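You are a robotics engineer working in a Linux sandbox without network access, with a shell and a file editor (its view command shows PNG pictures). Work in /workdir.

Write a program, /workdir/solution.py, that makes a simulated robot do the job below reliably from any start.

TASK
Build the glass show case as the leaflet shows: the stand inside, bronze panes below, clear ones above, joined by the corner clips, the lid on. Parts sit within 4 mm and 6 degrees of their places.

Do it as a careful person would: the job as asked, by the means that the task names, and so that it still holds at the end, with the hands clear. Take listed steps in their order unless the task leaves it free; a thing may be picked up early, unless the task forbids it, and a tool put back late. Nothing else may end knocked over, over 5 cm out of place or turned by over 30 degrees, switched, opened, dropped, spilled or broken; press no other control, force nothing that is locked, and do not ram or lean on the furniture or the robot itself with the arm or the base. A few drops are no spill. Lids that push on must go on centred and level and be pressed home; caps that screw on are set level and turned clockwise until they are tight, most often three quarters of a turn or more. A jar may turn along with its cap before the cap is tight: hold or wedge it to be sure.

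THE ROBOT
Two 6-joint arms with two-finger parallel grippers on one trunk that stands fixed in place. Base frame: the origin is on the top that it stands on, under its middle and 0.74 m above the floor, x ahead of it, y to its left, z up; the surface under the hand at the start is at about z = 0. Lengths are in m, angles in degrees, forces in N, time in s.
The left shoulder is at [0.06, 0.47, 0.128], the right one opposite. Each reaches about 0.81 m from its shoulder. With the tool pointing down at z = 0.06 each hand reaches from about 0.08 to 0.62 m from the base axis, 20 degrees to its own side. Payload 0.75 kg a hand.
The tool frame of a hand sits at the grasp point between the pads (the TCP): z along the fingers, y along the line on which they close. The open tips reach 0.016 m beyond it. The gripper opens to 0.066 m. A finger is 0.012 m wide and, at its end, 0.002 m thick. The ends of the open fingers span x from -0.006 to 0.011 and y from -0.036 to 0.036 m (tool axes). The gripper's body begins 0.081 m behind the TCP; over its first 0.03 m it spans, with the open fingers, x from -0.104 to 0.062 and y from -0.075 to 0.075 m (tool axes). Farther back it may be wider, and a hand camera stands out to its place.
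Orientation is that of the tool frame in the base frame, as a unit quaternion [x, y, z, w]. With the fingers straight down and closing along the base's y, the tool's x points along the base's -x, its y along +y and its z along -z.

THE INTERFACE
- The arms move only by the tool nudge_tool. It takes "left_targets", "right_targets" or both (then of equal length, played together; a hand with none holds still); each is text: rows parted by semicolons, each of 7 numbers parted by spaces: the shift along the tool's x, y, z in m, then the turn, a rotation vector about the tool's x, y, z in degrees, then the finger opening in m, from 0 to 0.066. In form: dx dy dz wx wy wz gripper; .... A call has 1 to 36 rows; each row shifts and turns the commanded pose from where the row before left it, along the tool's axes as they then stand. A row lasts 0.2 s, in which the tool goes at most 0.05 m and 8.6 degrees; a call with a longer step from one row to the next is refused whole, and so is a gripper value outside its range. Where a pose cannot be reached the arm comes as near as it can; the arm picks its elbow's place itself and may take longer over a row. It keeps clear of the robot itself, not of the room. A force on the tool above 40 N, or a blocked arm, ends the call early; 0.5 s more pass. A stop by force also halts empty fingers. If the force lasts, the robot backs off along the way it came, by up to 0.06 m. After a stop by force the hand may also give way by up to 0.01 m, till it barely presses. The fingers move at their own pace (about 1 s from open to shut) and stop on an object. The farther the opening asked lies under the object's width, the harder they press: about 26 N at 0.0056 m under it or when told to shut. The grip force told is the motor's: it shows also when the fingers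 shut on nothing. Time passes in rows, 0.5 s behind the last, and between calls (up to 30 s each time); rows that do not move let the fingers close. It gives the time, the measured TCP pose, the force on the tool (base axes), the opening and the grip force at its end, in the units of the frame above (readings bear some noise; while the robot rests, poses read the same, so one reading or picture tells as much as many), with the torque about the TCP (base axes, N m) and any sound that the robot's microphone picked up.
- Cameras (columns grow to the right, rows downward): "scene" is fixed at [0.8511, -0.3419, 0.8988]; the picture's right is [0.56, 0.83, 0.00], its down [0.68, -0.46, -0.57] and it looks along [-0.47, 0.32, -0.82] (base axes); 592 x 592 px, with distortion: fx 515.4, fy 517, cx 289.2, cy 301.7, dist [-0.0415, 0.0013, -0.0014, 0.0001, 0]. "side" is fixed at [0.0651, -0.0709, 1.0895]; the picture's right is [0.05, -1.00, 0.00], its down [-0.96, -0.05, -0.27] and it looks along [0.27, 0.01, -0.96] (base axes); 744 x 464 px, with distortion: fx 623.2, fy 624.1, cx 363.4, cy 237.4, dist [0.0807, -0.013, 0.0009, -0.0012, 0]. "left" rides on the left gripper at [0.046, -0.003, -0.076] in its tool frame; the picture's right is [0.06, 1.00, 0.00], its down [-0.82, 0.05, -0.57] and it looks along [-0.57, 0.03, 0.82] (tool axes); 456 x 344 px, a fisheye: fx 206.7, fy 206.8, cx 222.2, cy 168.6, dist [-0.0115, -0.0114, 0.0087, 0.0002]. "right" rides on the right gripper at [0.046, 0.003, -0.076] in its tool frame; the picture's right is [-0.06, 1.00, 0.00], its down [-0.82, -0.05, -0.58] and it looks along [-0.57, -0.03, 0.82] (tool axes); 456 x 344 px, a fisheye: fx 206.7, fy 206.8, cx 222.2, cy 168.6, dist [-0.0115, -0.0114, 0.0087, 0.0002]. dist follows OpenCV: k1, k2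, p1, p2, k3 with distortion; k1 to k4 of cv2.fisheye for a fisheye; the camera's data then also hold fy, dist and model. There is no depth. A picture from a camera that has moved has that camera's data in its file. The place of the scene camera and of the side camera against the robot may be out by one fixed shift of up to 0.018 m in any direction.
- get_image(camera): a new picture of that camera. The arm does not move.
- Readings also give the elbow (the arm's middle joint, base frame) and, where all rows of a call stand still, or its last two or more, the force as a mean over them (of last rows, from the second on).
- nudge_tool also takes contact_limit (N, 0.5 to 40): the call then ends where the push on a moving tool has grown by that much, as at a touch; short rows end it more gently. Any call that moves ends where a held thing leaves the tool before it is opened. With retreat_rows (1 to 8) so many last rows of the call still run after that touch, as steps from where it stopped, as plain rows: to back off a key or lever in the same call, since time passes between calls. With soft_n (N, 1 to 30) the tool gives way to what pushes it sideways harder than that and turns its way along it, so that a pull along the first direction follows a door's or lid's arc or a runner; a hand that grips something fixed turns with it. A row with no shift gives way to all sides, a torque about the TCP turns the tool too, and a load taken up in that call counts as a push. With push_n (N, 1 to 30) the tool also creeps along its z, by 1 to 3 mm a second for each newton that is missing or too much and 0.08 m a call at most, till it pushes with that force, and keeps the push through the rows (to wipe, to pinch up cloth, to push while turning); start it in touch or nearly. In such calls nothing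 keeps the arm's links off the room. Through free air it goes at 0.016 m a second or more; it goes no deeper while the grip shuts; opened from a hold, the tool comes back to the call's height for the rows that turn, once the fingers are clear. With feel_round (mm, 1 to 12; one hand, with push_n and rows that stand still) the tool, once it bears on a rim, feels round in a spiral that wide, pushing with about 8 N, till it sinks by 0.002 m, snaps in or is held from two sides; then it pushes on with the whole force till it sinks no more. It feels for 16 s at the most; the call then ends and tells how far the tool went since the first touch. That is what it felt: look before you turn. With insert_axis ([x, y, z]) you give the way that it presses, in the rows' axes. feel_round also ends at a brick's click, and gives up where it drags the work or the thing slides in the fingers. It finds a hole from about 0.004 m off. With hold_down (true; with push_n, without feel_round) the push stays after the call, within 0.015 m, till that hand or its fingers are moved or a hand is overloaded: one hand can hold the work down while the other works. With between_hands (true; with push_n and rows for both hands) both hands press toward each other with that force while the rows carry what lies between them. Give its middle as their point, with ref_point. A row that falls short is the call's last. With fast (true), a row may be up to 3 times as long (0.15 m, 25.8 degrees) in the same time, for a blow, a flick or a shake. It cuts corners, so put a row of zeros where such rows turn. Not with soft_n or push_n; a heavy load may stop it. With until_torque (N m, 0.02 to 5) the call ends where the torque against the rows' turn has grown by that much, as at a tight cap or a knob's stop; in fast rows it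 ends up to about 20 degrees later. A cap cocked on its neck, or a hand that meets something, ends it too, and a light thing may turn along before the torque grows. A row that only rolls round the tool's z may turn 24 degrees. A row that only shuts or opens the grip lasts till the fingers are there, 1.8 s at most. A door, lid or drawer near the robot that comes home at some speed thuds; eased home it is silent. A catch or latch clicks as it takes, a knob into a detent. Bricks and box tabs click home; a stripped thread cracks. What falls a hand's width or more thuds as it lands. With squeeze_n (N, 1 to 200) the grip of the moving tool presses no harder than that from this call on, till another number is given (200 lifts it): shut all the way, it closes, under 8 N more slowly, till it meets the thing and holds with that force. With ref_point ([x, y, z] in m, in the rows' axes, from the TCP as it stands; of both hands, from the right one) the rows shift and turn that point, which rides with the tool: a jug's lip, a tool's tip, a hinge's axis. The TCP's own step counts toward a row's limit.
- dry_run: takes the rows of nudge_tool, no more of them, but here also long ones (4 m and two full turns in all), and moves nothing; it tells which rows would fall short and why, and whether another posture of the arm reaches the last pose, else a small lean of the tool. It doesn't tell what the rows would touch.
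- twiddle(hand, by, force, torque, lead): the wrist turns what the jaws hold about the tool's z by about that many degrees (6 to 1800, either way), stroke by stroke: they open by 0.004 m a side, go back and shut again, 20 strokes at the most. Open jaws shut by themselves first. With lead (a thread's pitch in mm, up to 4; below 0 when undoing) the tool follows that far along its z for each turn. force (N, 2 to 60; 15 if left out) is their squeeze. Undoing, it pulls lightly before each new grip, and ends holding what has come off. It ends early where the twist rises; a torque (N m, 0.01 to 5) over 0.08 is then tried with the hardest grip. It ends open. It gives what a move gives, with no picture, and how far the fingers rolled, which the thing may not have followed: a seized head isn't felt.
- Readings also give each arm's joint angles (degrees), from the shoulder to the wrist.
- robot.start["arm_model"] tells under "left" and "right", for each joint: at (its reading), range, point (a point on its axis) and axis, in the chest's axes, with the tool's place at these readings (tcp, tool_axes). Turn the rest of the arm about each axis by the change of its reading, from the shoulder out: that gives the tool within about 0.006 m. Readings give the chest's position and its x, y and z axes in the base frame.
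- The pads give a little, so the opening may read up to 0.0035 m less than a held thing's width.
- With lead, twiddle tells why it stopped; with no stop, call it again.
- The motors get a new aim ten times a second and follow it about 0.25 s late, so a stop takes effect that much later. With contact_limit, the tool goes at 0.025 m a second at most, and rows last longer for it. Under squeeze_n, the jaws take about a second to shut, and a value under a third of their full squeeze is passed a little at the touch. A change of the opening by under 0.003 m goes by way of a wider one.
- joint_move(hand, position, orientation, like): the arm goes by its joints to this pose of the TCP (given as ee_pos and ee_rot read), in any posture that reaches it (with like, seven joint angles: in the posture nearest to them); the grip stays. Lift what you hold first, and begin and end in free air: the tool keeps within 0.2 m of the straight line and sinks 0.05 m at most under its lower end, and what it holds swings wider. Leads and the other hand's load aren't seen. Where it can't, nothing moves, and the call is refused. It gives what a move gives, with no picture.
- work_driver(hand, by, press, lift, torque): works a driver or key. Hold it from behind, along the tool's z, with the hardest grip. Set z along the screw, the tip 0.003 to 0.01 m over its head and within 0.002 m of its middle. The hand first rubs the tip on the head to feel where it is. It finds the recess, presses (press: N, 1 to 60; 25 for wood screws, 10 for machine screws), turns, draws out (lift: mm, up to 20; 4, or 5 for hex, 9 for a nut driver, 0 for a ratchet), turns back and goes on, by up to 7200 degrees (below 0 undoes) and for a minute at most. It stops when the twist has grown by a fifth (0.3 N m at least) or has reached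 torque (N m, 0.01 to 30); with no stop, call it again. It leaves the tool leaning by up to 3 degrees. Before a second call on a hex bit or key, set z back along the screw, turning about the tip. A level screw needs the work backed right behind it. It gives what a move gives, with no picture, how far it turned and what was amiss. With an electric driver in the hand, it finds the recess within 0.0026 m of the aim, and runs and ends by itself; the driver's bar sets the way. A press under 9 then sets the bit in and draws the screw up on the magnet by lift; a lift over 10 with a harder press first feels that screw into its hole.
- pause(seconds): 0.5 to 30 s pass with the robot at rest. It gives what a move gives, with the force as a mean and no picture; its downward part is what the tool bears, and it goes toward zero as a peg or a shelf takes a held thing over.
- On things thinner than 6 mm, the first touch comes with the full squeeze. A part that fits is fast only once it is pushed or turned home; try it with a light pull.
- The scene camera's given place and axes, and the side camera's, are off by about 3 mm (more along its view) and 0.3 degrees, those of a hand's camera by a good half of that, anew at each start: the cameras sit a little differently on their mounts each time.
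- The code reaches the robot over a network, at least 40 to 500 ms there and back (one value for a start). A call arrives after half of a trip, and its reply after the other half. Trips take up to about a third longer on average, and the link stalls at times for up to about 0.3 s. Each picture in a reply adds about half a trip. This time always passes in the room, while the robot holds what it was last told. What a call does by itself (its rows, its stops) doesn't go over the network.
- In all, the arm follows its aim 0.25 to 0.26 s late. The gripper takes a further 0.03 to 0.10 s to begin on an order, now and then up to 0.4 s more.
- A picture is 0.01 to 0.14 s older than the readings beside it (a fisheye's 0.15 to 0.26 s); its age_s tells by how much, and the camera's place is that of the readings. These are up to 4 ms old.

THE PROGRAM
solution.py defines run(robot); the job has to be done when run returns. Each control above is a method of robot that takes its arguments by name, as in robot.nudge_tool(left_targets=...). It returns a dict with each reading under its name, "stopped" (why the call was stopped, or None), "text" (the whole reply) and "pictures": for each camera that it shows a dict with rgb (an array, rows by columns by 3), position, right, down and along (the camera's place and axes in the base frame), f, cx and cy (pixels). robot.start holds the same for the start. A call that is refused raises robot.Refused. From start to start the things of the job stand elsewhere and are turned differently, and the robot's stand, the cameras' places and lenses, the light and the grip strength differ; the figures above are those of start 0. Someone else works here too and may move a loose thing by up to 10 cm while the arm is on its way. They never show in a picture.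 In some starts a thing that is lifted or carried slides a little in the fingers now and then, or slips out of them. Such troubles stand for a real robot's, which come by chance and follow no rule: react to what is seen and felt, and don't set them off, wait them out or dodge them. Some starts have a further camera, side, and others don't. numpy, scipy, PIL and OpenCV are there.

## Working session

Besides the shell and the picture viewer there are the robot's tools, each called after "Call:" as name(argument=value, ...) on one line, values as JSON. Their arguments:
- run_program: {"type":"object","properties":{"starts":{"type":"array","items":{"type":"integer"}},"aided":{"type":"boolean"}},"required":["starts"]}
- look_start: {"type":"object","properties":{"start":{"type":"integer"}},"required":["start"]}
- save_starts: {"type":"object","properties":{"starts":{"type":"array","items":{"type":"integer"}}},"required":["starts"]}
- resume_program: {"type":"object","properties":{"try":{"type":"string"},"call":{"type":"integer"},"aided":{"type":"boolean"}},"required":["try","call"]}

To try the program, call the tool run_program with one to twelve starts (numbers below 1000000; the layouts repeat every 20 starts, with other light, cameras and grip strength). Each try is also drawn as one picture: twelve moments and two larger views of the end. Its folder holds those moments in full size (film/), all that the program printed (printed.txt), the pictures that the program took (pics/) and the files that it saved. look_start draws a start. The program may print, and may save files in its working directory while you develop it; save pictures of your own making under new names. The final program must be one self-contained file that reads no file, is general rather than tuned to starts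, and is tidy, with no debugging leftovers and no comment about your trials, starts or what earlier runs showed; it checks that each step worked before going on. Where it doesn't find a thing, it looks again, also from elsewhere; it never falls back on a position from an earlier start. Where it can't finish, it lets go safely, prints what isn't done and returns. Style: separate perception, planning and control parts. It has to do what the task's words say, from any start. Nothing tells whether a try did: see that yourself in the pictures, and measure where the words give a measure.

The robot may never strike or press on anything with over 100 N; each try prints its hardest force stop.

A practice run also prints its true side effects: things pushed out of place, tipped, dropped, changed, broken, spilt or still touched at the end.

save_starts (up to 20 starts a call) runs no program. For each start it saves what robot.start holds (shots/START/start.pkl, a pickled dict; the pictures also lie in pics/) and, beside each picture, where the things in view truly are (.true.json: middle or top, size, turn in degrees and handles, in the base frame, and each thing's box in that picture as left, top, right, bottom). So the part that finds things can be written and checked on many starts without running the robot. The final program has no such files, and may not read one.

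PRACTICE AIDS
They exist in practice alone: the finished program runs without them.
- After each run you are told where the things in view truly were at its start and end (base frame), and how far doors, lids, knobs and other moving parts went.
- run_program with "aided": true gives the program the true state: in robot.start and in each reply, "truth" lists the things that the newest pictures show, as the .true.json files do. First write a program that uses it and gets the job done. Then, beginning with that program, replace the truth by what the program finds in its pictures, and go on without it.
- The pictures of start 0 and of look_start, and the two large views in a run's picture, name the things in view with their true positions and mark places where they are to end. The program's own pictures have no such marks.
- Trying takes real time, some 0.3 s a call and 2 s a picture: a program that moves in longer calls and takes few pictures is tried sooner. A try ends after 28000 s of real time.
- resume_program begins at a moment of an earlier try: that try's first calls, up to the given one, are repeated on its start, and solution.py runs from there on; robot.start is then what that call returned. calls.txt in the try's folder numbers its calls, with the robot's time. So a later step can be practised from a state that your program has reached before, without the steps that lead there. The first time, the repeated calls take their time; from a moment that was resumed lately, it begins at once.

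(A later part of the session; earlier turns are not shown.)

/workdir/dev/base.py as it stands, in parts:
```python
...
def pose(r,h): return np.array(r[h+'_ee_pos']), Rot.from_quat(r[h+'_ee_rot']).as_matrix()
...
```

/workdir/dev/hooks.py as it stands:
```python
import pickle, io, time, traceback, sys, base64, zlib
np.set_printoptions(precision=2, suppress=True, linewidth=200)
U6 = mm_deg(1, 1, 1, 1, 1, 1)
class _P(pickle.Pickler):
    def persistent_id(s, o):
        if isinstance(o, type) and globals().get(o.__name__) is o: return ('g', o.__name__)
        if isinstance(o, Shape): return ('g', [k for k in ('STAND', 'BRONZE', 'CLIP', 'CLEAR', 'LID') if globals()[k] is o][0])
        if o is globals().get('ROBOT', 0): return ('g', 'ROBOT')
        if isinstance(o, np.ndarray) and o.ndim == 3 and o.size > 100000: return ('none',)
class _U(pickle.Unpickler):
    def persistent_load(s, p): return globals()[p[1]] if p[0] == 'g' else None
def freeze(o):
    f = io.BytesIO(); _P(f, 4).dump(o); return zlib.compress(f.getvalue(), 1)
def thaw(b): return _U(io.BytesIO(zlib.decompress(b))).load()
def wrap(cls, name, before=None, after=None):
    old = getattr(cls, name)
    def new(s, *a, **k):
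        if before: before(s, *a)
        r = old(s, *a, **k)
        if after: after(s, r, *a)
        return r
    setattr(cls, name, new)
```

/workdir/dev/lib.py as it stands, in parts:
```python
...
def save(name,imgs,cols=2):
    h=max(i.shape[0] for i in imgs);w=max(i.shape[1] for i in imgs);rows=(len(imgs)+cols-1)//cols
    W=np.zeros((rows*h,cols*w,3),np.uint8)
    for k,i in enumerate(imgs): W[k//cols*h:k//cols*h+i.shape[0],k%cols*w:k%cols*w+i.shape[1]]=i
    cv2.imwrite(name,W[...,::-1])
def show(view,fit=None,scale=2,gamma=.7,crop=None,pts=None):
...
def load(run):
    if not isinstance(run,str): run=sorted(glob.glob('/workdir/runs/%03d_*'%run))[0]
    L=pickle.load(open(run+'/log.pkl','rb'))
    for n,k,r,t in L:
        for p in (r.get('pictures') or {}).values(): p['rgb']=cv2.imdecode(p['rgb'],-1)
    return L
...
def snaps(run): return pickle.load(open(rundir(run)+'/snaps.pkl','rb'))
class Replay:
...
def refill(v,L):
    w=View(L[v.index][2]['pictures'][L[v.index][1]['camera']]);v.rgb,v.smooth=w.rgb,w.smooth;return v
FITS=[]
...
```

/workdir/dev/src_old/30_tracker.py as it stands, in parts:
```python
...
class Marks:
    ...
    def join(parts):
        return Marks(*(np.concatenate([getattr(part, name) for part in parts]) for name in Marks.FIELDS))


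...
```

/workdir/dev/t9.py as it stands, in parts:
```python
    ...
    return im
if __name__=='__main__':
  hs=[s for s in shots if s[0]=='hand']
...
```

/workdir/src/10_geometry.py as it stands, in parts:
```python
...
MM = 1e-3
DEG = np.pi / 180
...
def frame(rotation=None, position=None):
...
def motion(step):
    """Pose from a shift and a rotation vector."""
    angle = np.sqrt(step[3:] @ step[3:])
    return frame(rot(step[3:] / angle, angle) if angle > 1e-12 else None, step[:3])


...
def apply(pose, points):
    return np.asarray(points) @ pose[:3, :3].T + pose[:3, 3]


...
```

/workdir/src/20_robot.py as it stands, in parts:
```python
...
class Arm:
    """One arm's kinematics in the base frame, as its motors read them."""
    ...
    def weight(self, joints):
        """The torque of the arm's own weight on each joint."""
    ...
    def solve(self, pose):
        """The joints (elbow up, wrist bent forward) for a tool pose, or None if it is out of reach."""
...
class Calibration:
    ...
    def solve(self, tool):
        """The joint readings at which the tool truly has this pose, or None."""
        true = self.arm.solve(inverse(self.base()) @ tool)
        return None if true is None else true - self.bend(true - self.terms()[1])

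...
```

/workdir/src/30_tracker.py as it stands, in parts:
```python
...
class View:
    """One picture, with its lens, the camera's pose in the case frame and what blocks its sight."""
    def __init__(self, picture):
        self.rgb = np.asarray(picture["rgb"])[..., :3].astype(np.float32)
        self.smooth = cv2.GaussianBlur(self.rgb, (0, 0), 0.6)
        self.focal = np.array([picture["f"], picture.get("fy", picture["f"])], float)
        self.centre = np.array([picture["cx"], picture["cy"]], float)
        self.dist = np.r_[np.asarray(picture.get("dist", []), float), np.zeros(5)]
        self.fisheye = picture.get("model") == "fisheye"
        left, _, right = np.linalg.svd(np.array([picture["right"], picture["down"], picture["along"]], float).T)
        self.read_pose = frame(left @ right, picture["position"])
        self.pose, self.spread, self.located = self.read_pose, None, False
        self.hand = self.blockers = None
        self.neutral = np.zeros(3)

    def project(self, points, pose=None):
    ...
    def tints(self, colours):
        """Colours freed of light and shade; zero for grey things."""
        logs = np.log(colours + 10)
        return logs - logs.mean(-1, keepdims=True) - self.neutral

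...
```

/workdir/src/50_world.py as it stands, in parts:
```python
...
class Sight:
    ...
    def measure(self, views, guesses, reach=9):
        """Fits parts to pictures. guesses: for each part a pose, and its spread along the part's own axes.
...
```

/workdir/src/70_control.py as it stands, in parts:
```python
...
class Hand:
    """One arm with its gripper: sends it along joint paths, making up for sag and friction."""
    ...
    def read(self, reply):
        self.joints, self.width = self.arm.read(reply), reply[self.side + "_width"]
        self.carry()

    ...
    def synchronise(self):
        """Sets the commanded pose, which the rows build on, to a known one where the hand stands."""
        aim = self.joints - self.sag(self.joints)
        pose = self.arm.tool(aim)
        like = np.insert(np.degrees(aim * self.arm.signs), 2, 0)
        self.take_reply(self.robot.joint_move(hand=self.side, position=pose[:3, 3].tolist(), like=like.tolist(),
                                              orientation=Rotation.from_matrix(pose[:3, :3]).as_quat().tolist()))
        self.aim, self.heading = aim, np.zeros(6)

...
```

View /workdir/runs/009_start3/film.png

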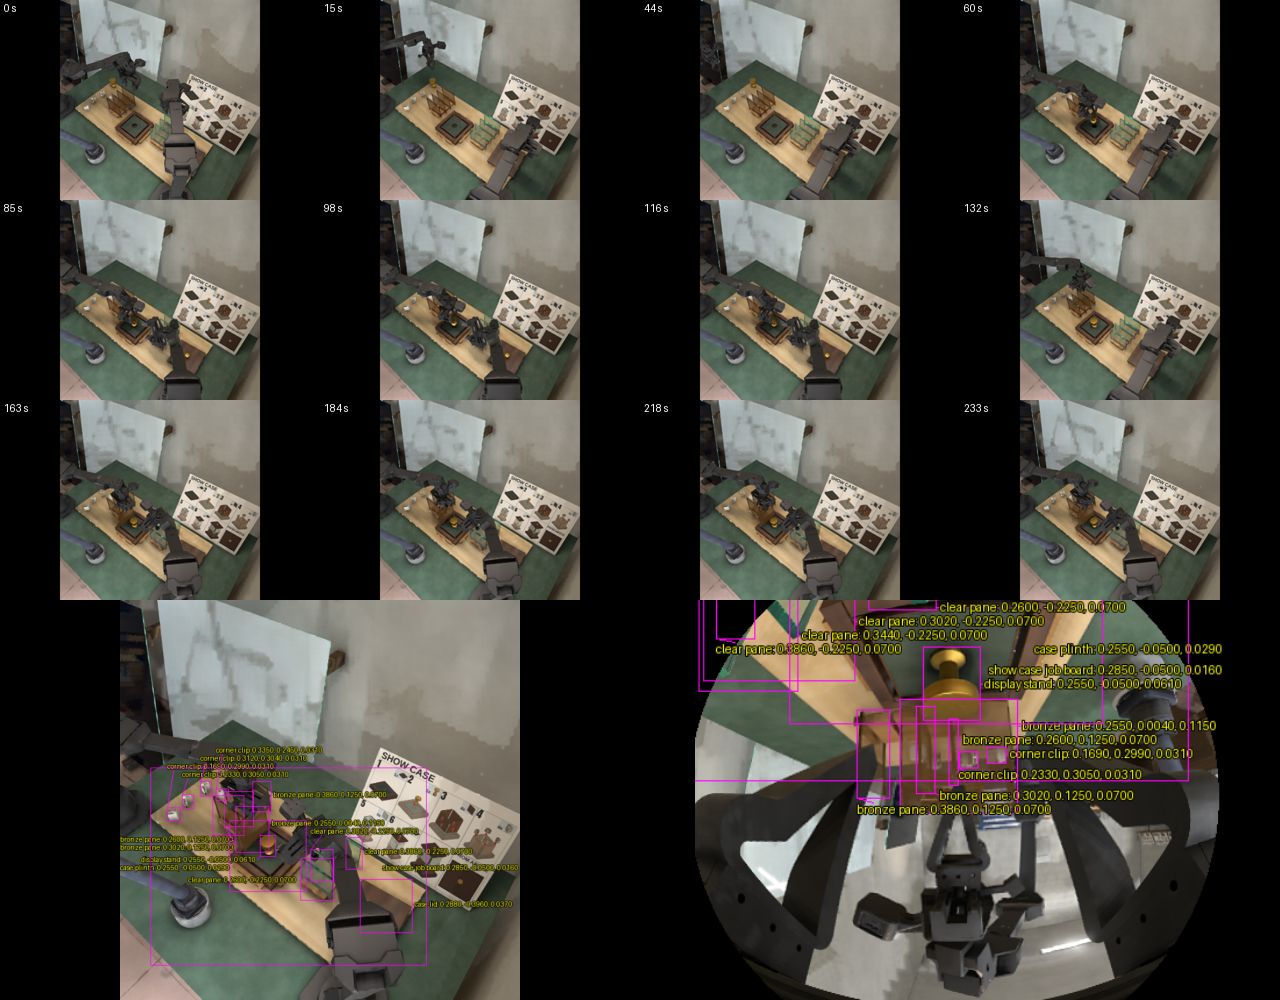

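```bash
cd /workdir; cat > dev/meas.py <<'E'
# usage: meas.py run [idx ...]  : redo measure calls; compare with truth; draw those listed
exec(open('dev/lib.py').read())
run=int(sys.argv[1]);want=[int(a) for a in sys.argv[2:] if a.isdigit()];L=load(run);ims=[]
TR={'stand':'display stand','clip':'corner clip','lid':'case lid'}
CEN={'stand':(0,0,.034),'clip':(.009,.009,0),'lid':(0,0,.0215)}
pl=[t for l in L for t in (l[2].get('truth') or []) if t['name']=='case plinth']
for tag,i,b in snaps(run):
    if tag!='measure' or (want and i not in want): continue
    ROBOT=Replay(L,i);S,views,guesses,*rest=thaw(b)
    for v in views: refill(v,L)
    r=S.measure(views,guesses,*rest);o=[]
    for p,f in r.items():
        c=apply(f.pose,CEN.get(p.shape.name,(0,0,.0545)));s='%s %.2f/%d'%(p.shape.name,f.support,f.count)
        T=[t for v in views for t in (L[v.index][2].get('truth') or []) if t['name']==TR.get(p.shape.name,p.shape.name)]
        if T:
            t=min(T,key=lambda t:np.linalg.norm(np.array(t['centre'])-(*pl[0]['centre'][:2],0)-c))
            s+=' err %s tilt %.1f/%d'%(((c-t['centre']+(*pl[0]['centre'][:2],0))/MM).round(1),np.degrees(np.arccos(abs(f.pose[2,2]))),t['tilt'])
        o.append(s)
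    print(i,' | '.join(o))
    if want:
        for v in views:
            if 'z' in sys.argv:
                u=v.project(list(r.values())[0].pose[None,:3,3])[0];u=np.clip(u,(75,57),(381,287));ims.append(show(v,FITS[-1],6,crop=(u[0]-75,u[1]-57,u[0]+75,u[1]+57)))
            else: ims.append(show(v,FITS[-1],2))
if ims: save('v/a.png',ims,2)
E
python3 dev/meas.py 9; python3 dev/meas.py 9 65 134; python3 - <<'E'
exec(open('/workdir/dev/lib.py').read())
L=load(9)
for n in ('get_image','nudge_tool','dry_run'):
    t=[l[3] for l in L if l[0]==n];print(n,len(t),np.mean(t))
X=np.array([(1,l[1].get('left_targets',l[1].get('right_targets')).count(';')+1,l[3]) for l in L if l[0]=='nudge_tool']);print(np.linalg.lstsq(X[:,:2],X[:,2],rcond=None)[0],X[:,1].sum())
E
```

```text
44 stand 0.52/126 err [ 1.2 -1.  -0. ] tilt 0.4/0
53 stand 0.37/209 err [-0.1 -0.1  0. ] tilt 2.1/1
59 stand 0.42/211 err [-0.4 -0.9 -0.5] tilt 0.6/2
65 stand 0.42/203 err [-0.5  0.   0.5] tilt 0.3/3
68 stand 0.41/212 err [-0.7 -1.3 -0.9] tilt 2.4/2
75 stand 0.39/204 err [-0.4 -0.   0.5] tilt 0.9/2
78 stand 0.40/209 err [-0.7  0.4  0.3] tilt 2.8/2
85 stand 0.47/215 err [-0.4  0.9  1. ] tilt 1.3/4
88 stand 0.44/213 err [-0.1 -0.  -0.4] tilt 1.5/4
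95 stand 0.42/171 err [-0.1 -0.9 -0.2] tilt 0.7/2
98 stand 0.42/161 err [-0.3 -0.7  0.6] tilt 0.7/2
101 stand 0.43/70 err [-1.1 -0.3  1.9] tilt 0.6/0
104 bronze pane 0.62/61 err [-0.  -0.  -0.5] tilt 0.1/0
113 bronze pane 0.42/133 err [ 1.1  0.7 -2.6] tilt 2.7/4
119 bronze pane 0.41/112 err [ 0.5 -0.3 -2.2] tilt 1.0/2
122 bronze pane 0.40/128 err [-0.1  0.8 -5.4] tilt 1.1/2
128 bronze pane 0.39/133 err [-0.5  0.5 -6.2] tilt 4.0/3
134 bronze pane 0.42/103 err [ 0.1  1.  -7.8] tilt 0.5/1
137 bronze pane 0.43/100 err [-0.6 -0.5 -9.8] tilt 1.2/0
140 bronze pane 0.38/125 err [ -0.9   3.  -12.7] tilt 2.2/1
146 bronze pane 0.35/126 err [  0.1   2.6 -14.1] tilt 4.4/4
153 bronze pane 0.37/101 err [ -1.    2.  -13.4] tilt 0.5/3
156 bronze pane 0.33/105 err [ -0.2   1.6 -12.4] tilt 1.3/3
159 bronze pane 0.38/123 err [ -0.8   3.4 -14.4] tilt 1.4/2
165 bronze pane 0.39/121 err [ -1.4   3.9 -15. ] tilt 3.4/6
168 bronze pane 0.36/123 err [ -1.4   4.3 -14.8] tilt 3.2/7
173 bronze pane 0.32/107 err [ -1.4   4.7 -13.8] tilt 1.3/6
176 bronze pane 0.30/106 err [ -1.    5.  -13.6] tilt 0.7/5
179 bronze pane 0.33/129 err [ -1.9   4.5 -13.4] tilt 0.8/5
184 bronze pane 0.33/109 err [ -1.8   5.5 -10.7] tilt 0.6/5
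187 bronze pane 0.32/129 err [ -1.1   4.8 -14.1] tilt 1.3/5
65 stand 0.42/203 err [-0.5  0.   0.5] tilt 0.3/3
134 bronze pane 0.42/103 err [ 0.1  1.  -7.8] tilt 0.5/1
get_image 66 1.7828433585889412
nudge_tool 94 2.980105610603982
dry_run 25 0.32212066650390625
[1.37 0.27] 563.0
```

View /workdir/v/a.png

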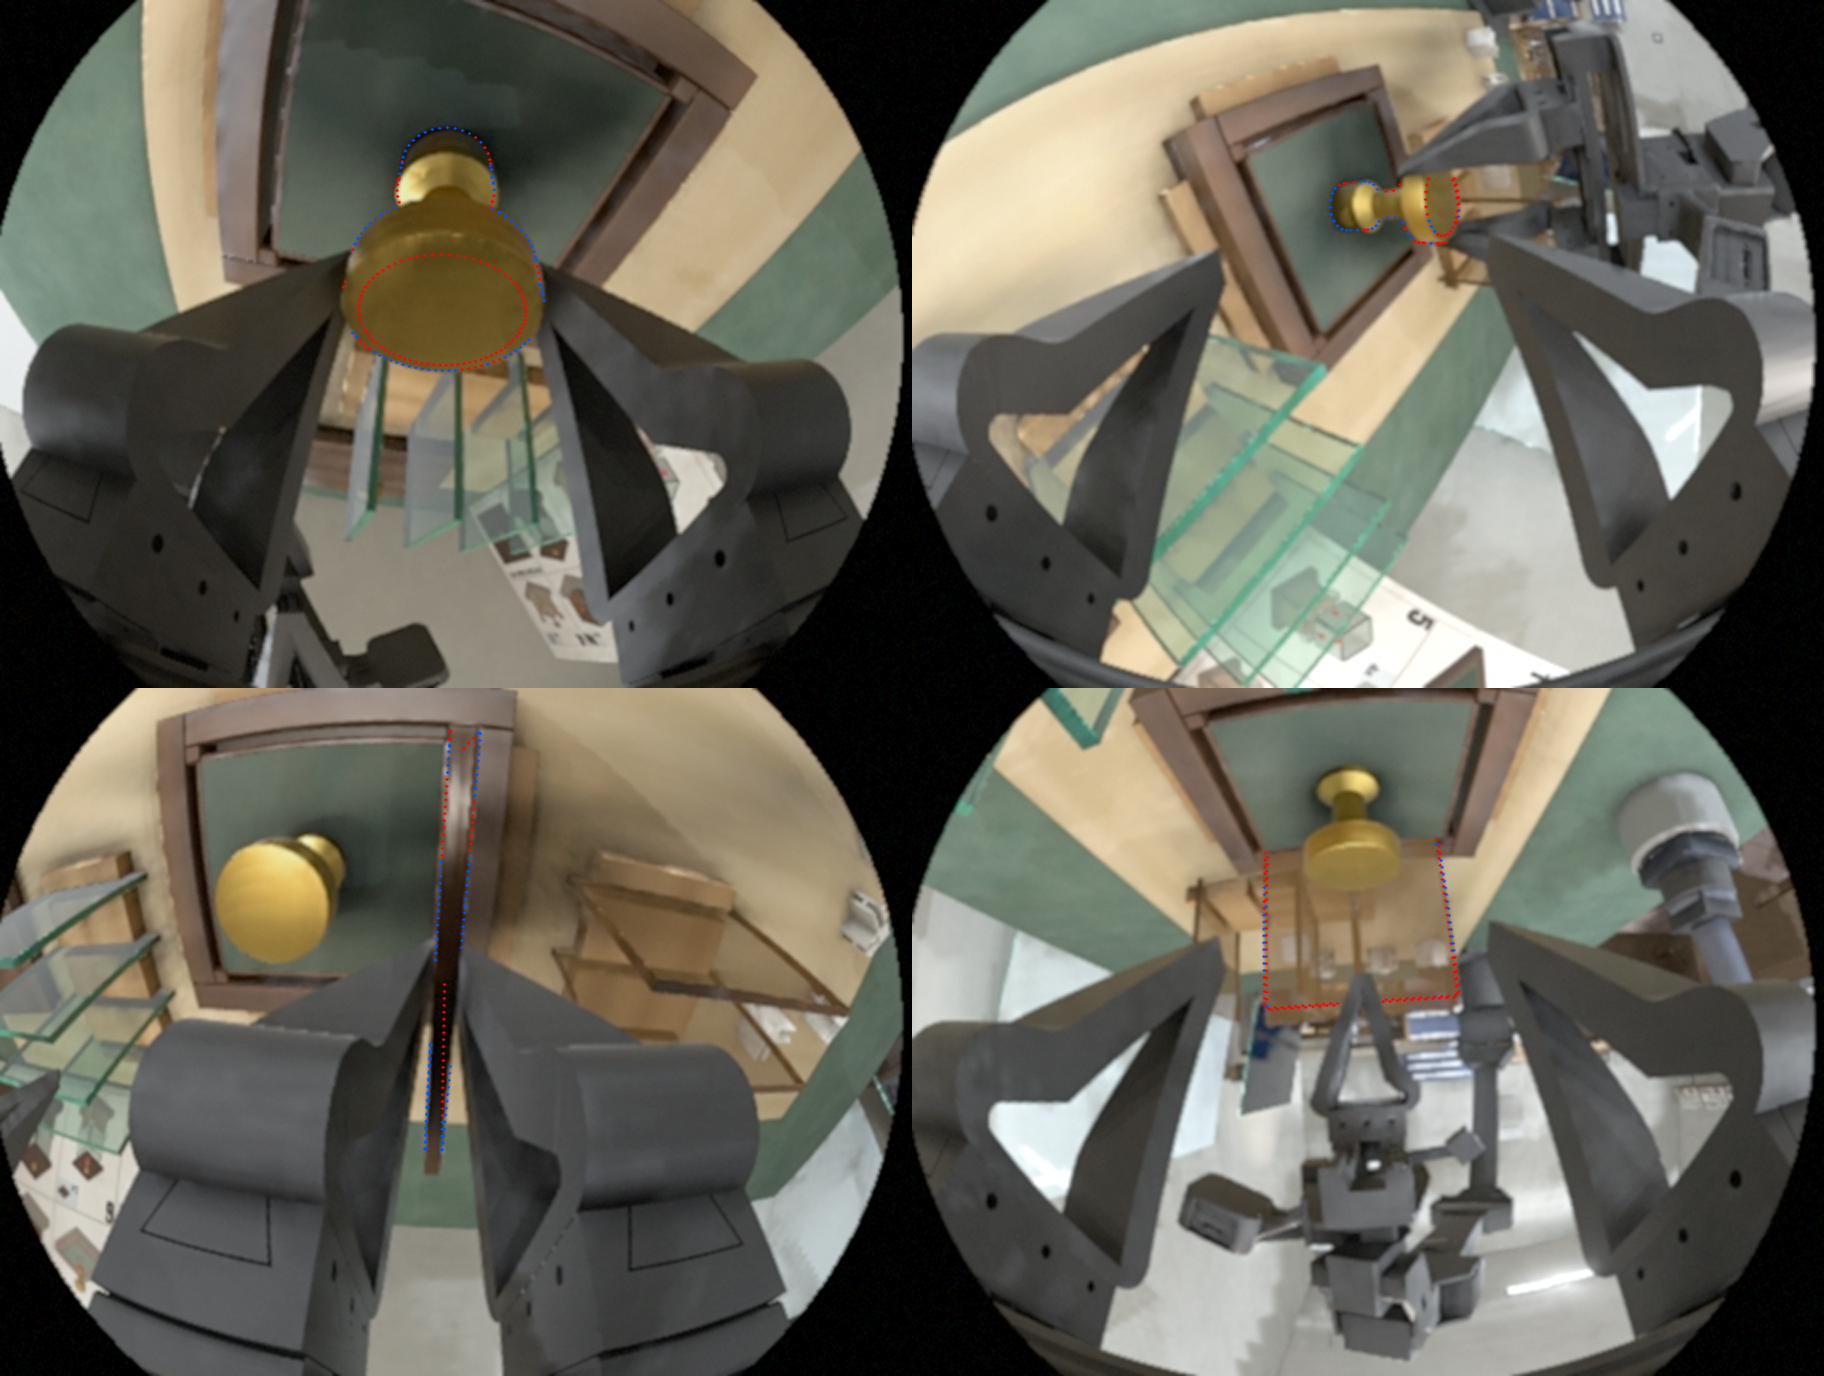

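```bash
cd /workdir; cat > dev/servo.py <<'E'
exec(open('dev/lib.py').read())
def trace(run,side):
    """per nudge call: commanded joints (from integrating rows) and read joints"""
    L=load(run);arm=Arm(side,L[0][2]);pose=None;out=[]
    for i,(n,k,r,t) in enumerate(L):
        if n=='joint_move' and k['hand']==side: pose=frame(Rotation.from_quat(k['orientation']).as_matrix(),k['position'])
        if n=='nudge_tool' and side+'_targets' in k:
            rows=np.array([[float(x) for x in s.split()] for s in k[side+'_targets'].split(';')]);aims=[]
            for row in rows: pose=pose@motion(row[:6]*np.repeat([1,DEG],3));aims.append(arm.solve(pose))
            out.append((i,aims,arm.read(r),r))
    return arm,out
if __name__=='__main__':
    arm,T=trace(int(sys.argv[1]),sys.argv[2]);lo,hi=map(int,sys.argv[3:5]);pa=pq=None
    for i,aims,q,r in T:
        if lo<=i<=hi and pa is not None: print(i,len(aims),'dA',(aims[-1]-pa)/DEG,'dq',(q-pq)/DEG,'lag',(aims[-1]-q+Hand.SAG*arm.weight(q))/DEG)
        pa,pq=aims[-1],q
    print(q/DEG)
E
python3 dev/servo.py 9 left 48 150
```

```text
48 5 dA [ 0.2  -4.4  -4.19  0.24  6.3  -0.39] dq [ 0.03 -2.38 -3.37  0.29  6.31 -0.5 ] lag [ 0.19 -1.36 -0.29  0.13 -0.07 -0.15]
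49 24 dA [-46.55  30.19 -47.2    1.59  17.62  -2.76] dq [-46.16  28.56 -47.23   1.61  17.87  -2.91] lag [-0.2   0.79 -0.21  0.11 -0.32 -0.  ]
50 5 dA [-0.06  0.44  3.51 -0.16 -3.    0.57] dq [-0.11  0.37  2.59  0.1  -3.1   0.28] lag [-0.15  0.86  0.7  -0.16 -0.22  0.29]
54 2 dA [ 0.34 -3.06  3.06 -0.58 -3.77  0.43] dq [ 0.03 -0.32  2.75 -0.62 -3.42  0.72] lag [ 0.16 -1.89  1.   -0.11 -0.57 -0.01]
55 3 dA [ 0.07 -0.4  -1.2   0.41  0.75 -0.64] dq [ 0.14 -0.6  -0.32  0.2   0.45 -0.68] lag [ 0.1  -1.69  0.13  0.09 -0.27  0.03]
56 3 dA [-0.38  1.53  1.02  0.08 -0.6   0.72] dq [-0.14 -0.02  0.38  0.21 -0.52  0.62] lag [-0.15 -0.14  0.76 -0.04 -0.35  0.14]
57 3 dA [ 0.07 -0.25  0.02 -0.56  0.13 -0.65] dq [ 0.01 -0.04  0.09 -0.59 -0.02 -0.14] lag [-0.09 -0.35  0.69 -0.01 -0.21 -0.37]
60 3 dA [ 0.06 -1.16  0.    0.77  0.11 -0.05] dq [-0.01  0.    0.02  0.69  0.03 -0.09] lag [-0.01 -1.51  0.67  0.07 -0.13 -0.33]
61 3 dA [-0.06 -0.19 -0.05 -0.52 -0.06 -0.06] dq [-0.02 -0.06  0.11 -0.37 -0.07 -0.21] lag [-0.05 -1.64  0.52 -0.08 -0.11 -0.18]
62 3 dA [ 0.07 -0.07 -0.12  0.53 -0.19  0.56] dq [ 0.01 -0.05  0.07  0.26 -0.15  0.17] lag [ 0.01 -1.65  0.33  0.18 -0.15  0.21]
63 6 dA [-0.02  2.09  2.29 -0.48 -2.58  0.06] dq [-0.05 -0.08  1.52 -0.1  -1.9   0.02] lag [ 0.04  0.51  1.09 -0.2  -0.83  0.26]
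66 3 dA [-0.05 -2.43 -2.37  0.13  2.24 -0.32] dq [ 0.01 -0.22 -0.91  0.01  1.19  0.01] lag [-0.02 -1.69 -0.36 -0.08  0.22 -0.08]
69 2 dA [-0.64  3.33 -2.85  2.08  3.39 -1.31] dq [-0.45  0.62 -2.67  1.78  3.13 -0.99] lag [-0.21  1.02 -0.54  0.22  0.47 -0.39]
70 3 dA [-0.11  0.41  1.24  0.01 -0.65 -0.14] dq [-0.11  0.78 -0.03  0.19  0.09 -0.09] lag [-0.21  0.65  0.72  0.04 -0.27 -0.45]
71 3 dA [-0.01 -1.43 -0.73 -0.51  0.47 -0.09] dq [-0.14 -0.02 -0.03 -0.26  0.07 -0.51] lag [-0.08 -0.75  0.02 -0.21  0.12 -0.02]
72 3 dA [ 0.38 -0.62 -0.33  0.5   0.09  0.77] dq [ 0.09  0.01 -0.29  0.3   0.21  0.52] lag [ 0.21 -1.38 -0.01 -0.    0.01  0.23]
73 6 dA [-0.01  2.36  2.45 -0.48 -2.36 -0.34] dq [ 0.02  0.11  1.44 -0.36 -1.87 -0.12] lag [ 0.18  0.87  1.   -0.12 -0.48  0.01]
76 3 dA [-0.02 -2.47 -2.2  -0.13  1.9  -0.11] dq [ 0.    0.02 -1.44 -0.11  1.67  0.02] lag [ 0.16 -1.62  0.24 -0.13 -0.25 -0.13]
79 2 dA [ 0.68 -1.56  4.19 -1.88 -4.27  1.8 ] dq [ 0.73 -1.39  3.57 -1.85 -4.06  1.47] lag [ 0.1  -1.81  0.87 -0.15 -0.46  0.2 ]
80 3 dA [-0.09 -0.27 -1.11  0.29  0.59  0.03] dq [ 0.01 -0.33 -0.09  0.13  0.14  0.22] lag [ 0.   -1.75 -0.15  0.02 -0.    0.01]
81 3 dA [-0.16 -0.02 -0.01 -0.14 -0.29 -0.58] dq [-0.02 -0.15 -0.04 -0.08 -0.13 -0.19] lag [-0.14 -1.62 -0.11 -0.03 -0.16 -0.39]
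82 3 dA [-0.12  1.41  0.88  0.3  -0.03 -0.03] dq [-0.15 -0.04  0.22  0.28 -0.03 -0.24] lag [-0.12 -0.17  0.55 -0.02 -0.16 -0.17]
83 7 dA [ 0.28  1.04  1.75 -0.48 -2.33  0.62] dq [-0.03  0.07  1.18 -0.1  -1.81  0.12] lag [ 0.19  0.8   1.12 -0.41 -0.68  0.32]
86 3 dA [-0.13 -2.62 -2.09  0.25  1.79 -0.4 ] dq [ 0.11 -0.07 -0.9  -0.32  1.1   0.21] lag [-0.05 -1.75 -0.06  0.17  0.   -0.29]
89 1 dA [ 0.22  2.85 -1.79  0.01  2.44  0.13] dq [-0.01  0.2  -1.5   0.11  2.08 -0.11] lag [ 0.19  0.9  -0.35  0.07  0.35 -0.04]
90 3 dA [ 0.06  0.31  1.15  0.05 -0.55  0.21] dq [0.15 0.59 0.22 0.04 0.11 0.32] lag [ 0.1   0.62  0.59  0.08 -0.31 -0.15]
91 3 dA [-0.15 -2.03 -1.07 -0.42 -0.05 -0.48] dq [-0.    0.01 -0.49 -0.22 -0.29 -0.44] lag [-0.04 -1.42  0.01 -0.11 -0.08 -0.19]
92 3 dA [-0.16 -0.01  0.47  0.48  0.89  0.59] dq [-0.19 -0.06  0.01  0.41  0.94  0.31] lag [-0.02 -1.38  0.47 -0.04 -0.13  0.09]
93 6 dA [ 0.28  2.41  1.98 -0.54 -2.67  0.03] dq [ 0.08  0.26  1.51 -0.32 -2.13  0.2 ] lag [ 0.19  0.77  0.94 -0.26 -0.66 -0.08]
96 6 dA [-0.45  0.79  0.32  0.95 -0.6  -0.75] dq [-0.02  0.56  0.76  0.19 -1.11 -0.5 ] lag [-0.24  1.01  0.49  0.49 -0.15 -0.34]
99 1 dA [0. 0. 0. 0. 0. 0.] dq [ 0.    0.06  0.05  0.14 -0.05  0.02] lag [-0.24  0.95  0.44  0.35 -0.1  -0.36]
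100 6 dA [ 0.11 -3.53 -4.84 -0.18  5.71 -0.18] dq [-0.07 -0.98 -4.44  0.17  5.75 -0.33] lag [-0.05 -1.6   0.05  0.01 -0.14 -0.21]
103 12 dA [ 18.32 -10.66  12.03   2.21  16.09  32.7 ] dq [ 18.13 -11.17  11.22   2.13  16.03  32.34] lag [ 0.13 -1.29  0.83  0.1  -0.13  0.15]
105 1 dA [-0.2   2.04  0.84  0.05 -1.44 -0.57] dq [ 0.02 -0.05  0.85 -0.03 -1.16 -0.01] lag [-0.09  0.79  0.82  0.17 -0.4  -0.41]
106 5 dA [-0.15  1.28  4.33  0.04 -5.47 -0.07] dq [ 0.02  0.97  4.66  0.04 -5.77 -0.31] lag [-0.25  1.1   0.48  0.18 -0.1  -0.18]
107 2 dA [0. 0. 0. 0. 0. 0.] dq [-0.04  0.32  0.04  0.04 -0.12 -0.01] lag [-0.21  0.79  0.43  0.14  0.02 -0.16]
108 5 dA [ 0.04 -3.08 -5.02 -0.    5.66 -0.09] dq [-0.21 -0.63 -4.27  0.26  5.42 -0.4 ] lag [ 0.04 -1.66 -0.31 -0.13  0.25  0.14]
109 27 dA [ -18.04    8.85  -18.46    3.64    8.39 -107.54] dq [ -17.94    8.67  -19.05    3.39    8.79 -107.3 ] lag [-0.06 -1.35  0.29  0.04 -0.16 -0.09]
110 4 dA [ 0.09  0.04  3.13  0.2  -3.22 -0.22] dq [-0.05 -0.08  2.52  0.08 -2.8  -0.01] lag [ 0.07 -1.23  0.9   0.16 -0.57 -0.3 ]
114 3 dA [-0.54  2.01  0.28  0.88 -0.61 -0.69] dq [-0.2  -0.2   0.91  0.83 -1.2  -0.57] lag [-0.26  0.98  0.28  0.2   0.02 -0.42]
115 3 dA [-0.29 -0.36  0.09  0.2   0.41 -0.24] dq [-0.44  0.01  0.08  0.49  0.29 -0.31] lag [-0.11  0.61  0.29 -0.09  0.13 -0.35]
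116 3 dA [ 0.27 -0.63  0.04 -0.53 -0.52  0.  ] dq [ 0.04  0.01 -0.02 -0.61  0.08  0.09] lag [ 0.12 -0.03  0.34 -0.01 -0.46 -0.44]
117 12 dA [ 2.05  1.87  0.52 -3.58 -1.25  2.49] dq [ 2.05  0.54  0.85 -3.58 -1.65  2.2 ] lag [ 0.12  1.31  0.01  0.01 -0.06 -0.15]
120 3 dA [ 0.04 -1.73 -1.77 -0.2   1.49  0.21] dq [ 0.11  0.09 -1.35 -0.28  1.13  0.21] lag [ 0.05 -0.51 -0.41  0.09  0.3  -0.15]
123 4 dA [ 2.29  3.67 -5.17 -4.09  5.33  1.83] dq [ 2.11  2.48 -5.56 -3.8   5.56  1.59] lag [ 0.23  0.7  -0.02 -0.17  0.06  0.1 ]
124 3 dA [0.05 0.06 1.01 0.25 0.27 0.02] dq [ 0.13  0.03  0.44 -0.01  0.13  0.22] lag [ 0.15  0.73  0.55  0.09  0.19 -0.09]
125 3 dA [-0.14 -1.52 -0.84  0.   -0.21 -0.54] dq [ 0.04 -0.02 -0.    0.06 -0.02 -0.51] lag [-0.03 -0.78 -0.29  0.03 -0.   -0.12]
126 3 dA [-0.26 -0.55 -0.24 -0.12 -0.15  0.75] dq [-0.09  0.01 -0.41 -0.01  0.    0.59] lag [-0.2  -1.34 -0.13 -0.08 -0.15  0.03]
129 3 dA [-0.04  0.56  0.51  0.02  0.33 -0.69] dq [-0.11 -0.09 -0.03  0.01  0.04 -0.49] lag [-0.13 -0.69  0.41 -0.07  0.14 -0.17]
130 3 dA [0.16 1.47 0.57 0.16 0.04 0.57] dq [-0.01  0.15  0.36  0.04  0.22  0.21] lag [ 0.05  0.63  0.62  0.05 -0.05  0.19]
131 3 dA [ 0.24 -1.56 -1.04 -0.16 -0.7  -0.  ] dq [ 0.16  0.   -0.1  -0.08 -0.63  0.13] lag [ 0.12 -0.93 -0.31 -0.03 -0.11  0.06]
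132 12 dA [-2.18 -2.22  6.99  3.9  -5.83 -2.28] dq [-1.64 -2.08  5.85  3.48 -5.55 -1.73] lag [-0.41 -1.09  0.83  0.36 -0.39 -0.5 ]
135 5 dA [-0.08  2.01  0.95  0.14 -0.94 -0.06] dq [-0.07 -0.43  0.86  0.37 -1.21 -0.34] lag [-0.42  1.34  0.93  0.13 -0.11 -0.22]
138 6 dA [ 0.31 -2.77 -4.24  0.05  3.45  0.1 ] dq [-0.04 -0.02 -3.33  0.12  3.56 -0.1 ] lag [-0.07 -1.4   0.02  0.06 -0.22 -0.01]
141 3 dA [-1.41 -2.63  4.56  1.98 -3.87 -1.46] dq [-1.28 -2.15  3.53  1.79 -3.37 -1.38] lag [-0.2  -1.92  1.05  0.24 -0.72 -0.09]
142 3 dA [-0.1  -0.23 -1.12  0.08  0.32  0.56] dq [-0.24 -0.51 -0.05  0.29 -0.26  0.31] lag [-0.07 -1.65 -0.01  0.04 -0.13  0.16]
143 3 dA [ 0.39  1.22  1.02 -0.55  0.24 -0.55] dq [ 0.21 -0.05  0.59 -0.58  0.02 -0.03] lag [ 0.11 -0.39  0.42  0.07  0.09 -0.35]
144 3 dA [-0.09 -1.23 -1.02  0.66 -0.64 -0.05] dq [ 0.03 -0.01 -0.49  0.6  -0.33 -0.07] lag [-0.01 -1.6  -0.12  0.13 -0.21 -0.33]
147 1 dA [-0.23  1.57 -0.1  -0.41  0.81 -0.15] dq [-0.13 -0.1  -0.13 -0.1   0.31 -0.28] lag [-0.12  0.06 -0.09 -0.18  0.28 -0.2 ]
148 3 dA [ 0.12  0.58  1.07 -0.02  0.13  0.37] dq [-0.03  0.02  0.23 -0.2   0.5   0.06] lag [ 0.04  0.62  0.75  0.   -0.09  0.11]
149 3 dA [ 0.25  0.06  0.02  0.52 -0.84  0.16] dq [ 0.26  0.04  0.2   0.22 -0.72  0.32] lag [ 0.03  0.65  0.56  0.3  -0.21 -0.05]
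150 3 dA [-0.42 -0.57 -0.38 -0.39  0.55 -0.66] dq [-0.23  0.01 -0.04 -0.14  0.39 -0.31] lag [-0.17  0.07  0.22  0.04 -0.05 -0.4 ]
[-64.37  26.47  65.31  -4.47  85.38 -69.22]
```

```bash
cd /workdir; cat > dev/t11.py <<'E'
exec(open('dev/lib.py').read())
d=pickle.load(open('runs/008_start0/servo.pkl','rb'));L=load(8);arm=Arm('left',L[0][2])
for k,it,q,j0,j,aim,h,e in d[24:]: print(k,it,(j-j0)/DEG,'lag',(aim-j+Hand.SAG*arm.weight(j))/DEG)
print([(round(l[3],1),round(b[2]['clock']-a[2]['clock'],2)) for a,b,l in zip(L[-9:],L[-8:],L[-8:])]);print(L[-1][2]['text'][:700])
E
python3 dev/t11.py
```

```text
0 0 [ 0.29  0.16 -2.61 -0.01  1.04  1.26] lag [ 0.22  1.41 -0.93 -0.31  0.71  0.41]
0 1 [ 0.01  0.1  -0.13  0.01  0.06  0.01] lag [ 0.21  1.31 -0.8  -0.32  0.65  0.4 ]
0 2 [ 0.06  0.19  1.27 -0.12 -0.83 -0.97] lag [ 0.15  1.06  0.09 -0.11  0.15  0.22]
1 0 [ 0.45 -0.   -0.21 -0.27  0.45  1.09] lag [ 0.06 -1.33  0.06  0.11  0.04 -0.05]
1 1 [-0.03 -0.05  0.01  0.48 -0.07 -0.3 ] lag [-0.06 -1.28  0.58 -0.02 -0.29 -0.14]
1 2 [-0.13 -0.01  1.52  0.09 -1.15 -1.1 ] lag [-0.02 -1.3   0.26 -0.31 -0.05  0.21]
2 0 [-0.22 -0.09 -1.33 -0.38  0.75  0.7 ] lag [-0.12  1.24 -0.67 -0.03  0.41  0.17]
2 1 [-0.01  0.18 -0.31 -0.01  0.07  0.11] lag [-0.1   1.06 -0.35  0.34  0.34 -0.02]
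2 2 [-0.02  0.08  1.49  0.4  -1.07 -0.92] lag [-0.07  0.97  0.24  0.04  0.11 -0.16]
3 0 [ 0.04 -0.05 -1.18 -0.39  1.29  1.2 ] lag [ 0.14 -1.16 -0.39 -0.03  0.11 -0.17]
3 1 [ 0.05 -0.02 -0.08  0.12  0.   -0.3 ] lag [ 0.12 -1.15  0.18  0.21 -0.21 -0.26]
3 2 [-0.01 -0.01  1.36  0.29 -1.11 -0.79] lag [ 0.1  -1.15  0.41  0.03 -0.09 -0.21]
4 0 [-0.09 -0.74 -0.46 -0.32  1.13  0.48] lag [-0.16 -1.35 -0.44 -0.12  0.31  0.48]
4 1 [-0.02 -0.16 -0.03 -0.07  0.    0.44] lag [-0.13 -1.2  -0.31  0.13  0.31  0.04]
4 2 [-0.02  0.02  1.07  0.29 -0.73 -0.75] lag [-0.12 -1.24  0.61  0.12 -0.26 -0.36]
5 0 [-0.17  0.2  -1.38 -0.22  0.72  0.13] lag [-0.11  1.14 -0.34 -0.03  0.11  0.26]
5 1 [-0.01  0.22 -0.3  -0.01  0.17  0.3 ] lag [-0.07  0.92  0.8   0.3  -0.36 -0.04]
5 2 [ 0.02  0.06  1.61  0.34 -1.25 -0.9 ] lag [-0.05  0.22  0.42  0.07 -0.11 -0.28]
6 0 [ 0.14  0.05 -1.83 -0.3   0.95  1.01] lag [ 0.15  1.51 -1.18 -0.16  0.66  0.39]
6 1 [ 0.01  0.06 -0.11 -0.02  0.01  0.07] lag [ 0.14  1.45 -1.08 -0.09  0.66  0.32]
6 2 [ 0.06  0.68 -0.06  0.   -0.15 -0.47] lag [ 0.07  0.75  1.09  0.31 -0.51 -0.35]
7 0 [ 0.12  0.29 -2.14 -0.01  1.22  1.21] lag [ 0.18  0.96 -0.08 -0.03  0.01  0.22]
7 1 [ 0.06  0.08  0.26 -0.08 -0.23  0.1 ] lag [ 0.12  0.88  0.56 -0.09 -0.16  0.11]
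7 2 [ 0.04  0.04  1.27  0.18 -0.8  -0.94] lag [ 0.02 -1.12  0.54  0.13 -0.28 -0.1 ]
[(0.6, 0.9), (0.6, 0.9), (0.6, 1.0), (0.6, 0.9), (0.6, 1.0), (0.6, 0.9), (1.2, 0.9), (0.6, 1.0)]
clock: 151.1
left_ee_pos: [0.3099, -0.0534, 0.1645]
left_ee_rot: [0.011, 0.951, 0.005, 0.308]
left_force: [2.3, -10.8, 1.9]
left_torque: [0.08, 0.05, 0.06]
left_width: 0.0661
left_finger_force: 0.0
left_joint angles: [75.8, 40.8, 0.0, 47.3, -34.9, 83.5, 75.8]
left_elbow: [0.1166, 0.2384, 0.3158]
right_ee_pos: [0.3279, -0.3893, 0.1347]
right_ee_rot: [-0.671, 0.704, -0.231, -0.009]
right_force: [0.0, 0.1, 0.5]
right_torque: [0.02, -0.03, 0.0]
right_width: 0.0658
right_finger_force: 0.1
right_joint angles: [35.4, -14.8, 0.0, 128.4, -29.2, 66.4, -40.0]
right_elbow: [0.0427, -0.4805, 0.4304]
chest position: [-0.0001, -0.0002, 0.128]
chest axes: [[1.0, 0.0, 0.0], [0.0, 1.0, 0.0], [0.0, 0.0, 1.0]]
```

```bash
cd /workdir; cat > dev/t14.py <<'E'
exec(open('dev/lib.py').read())
L=load(9);ims=[]
def chan(i,crop,s):
    v=View(L[i][2]['pictures'][L[i][1]['camera']]);t=v.tints(v.smooth);out=[show(v,None,s,.7,crop)]
    for c in (t[...,0]-t[...,2],t[...,1]-t[...,0]+.5):
        w=View(L[i][2]['pictures'][L[i][1]['camera']]);w.rgb=np.repeat(np.clip(60+c*170,0,255)[...,None],3,2);out.append(show(w,None,s,1,crop))
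    return out
ims+=chan(134,(130,50,310,185),3.4)+chan(133,(140,0,320,135),3.4)+chan(65,(180,60,300,150),5.1)
save('v/a.png',ims,3)
E
python3 dev/t14.py
```

```text
(no output)
```

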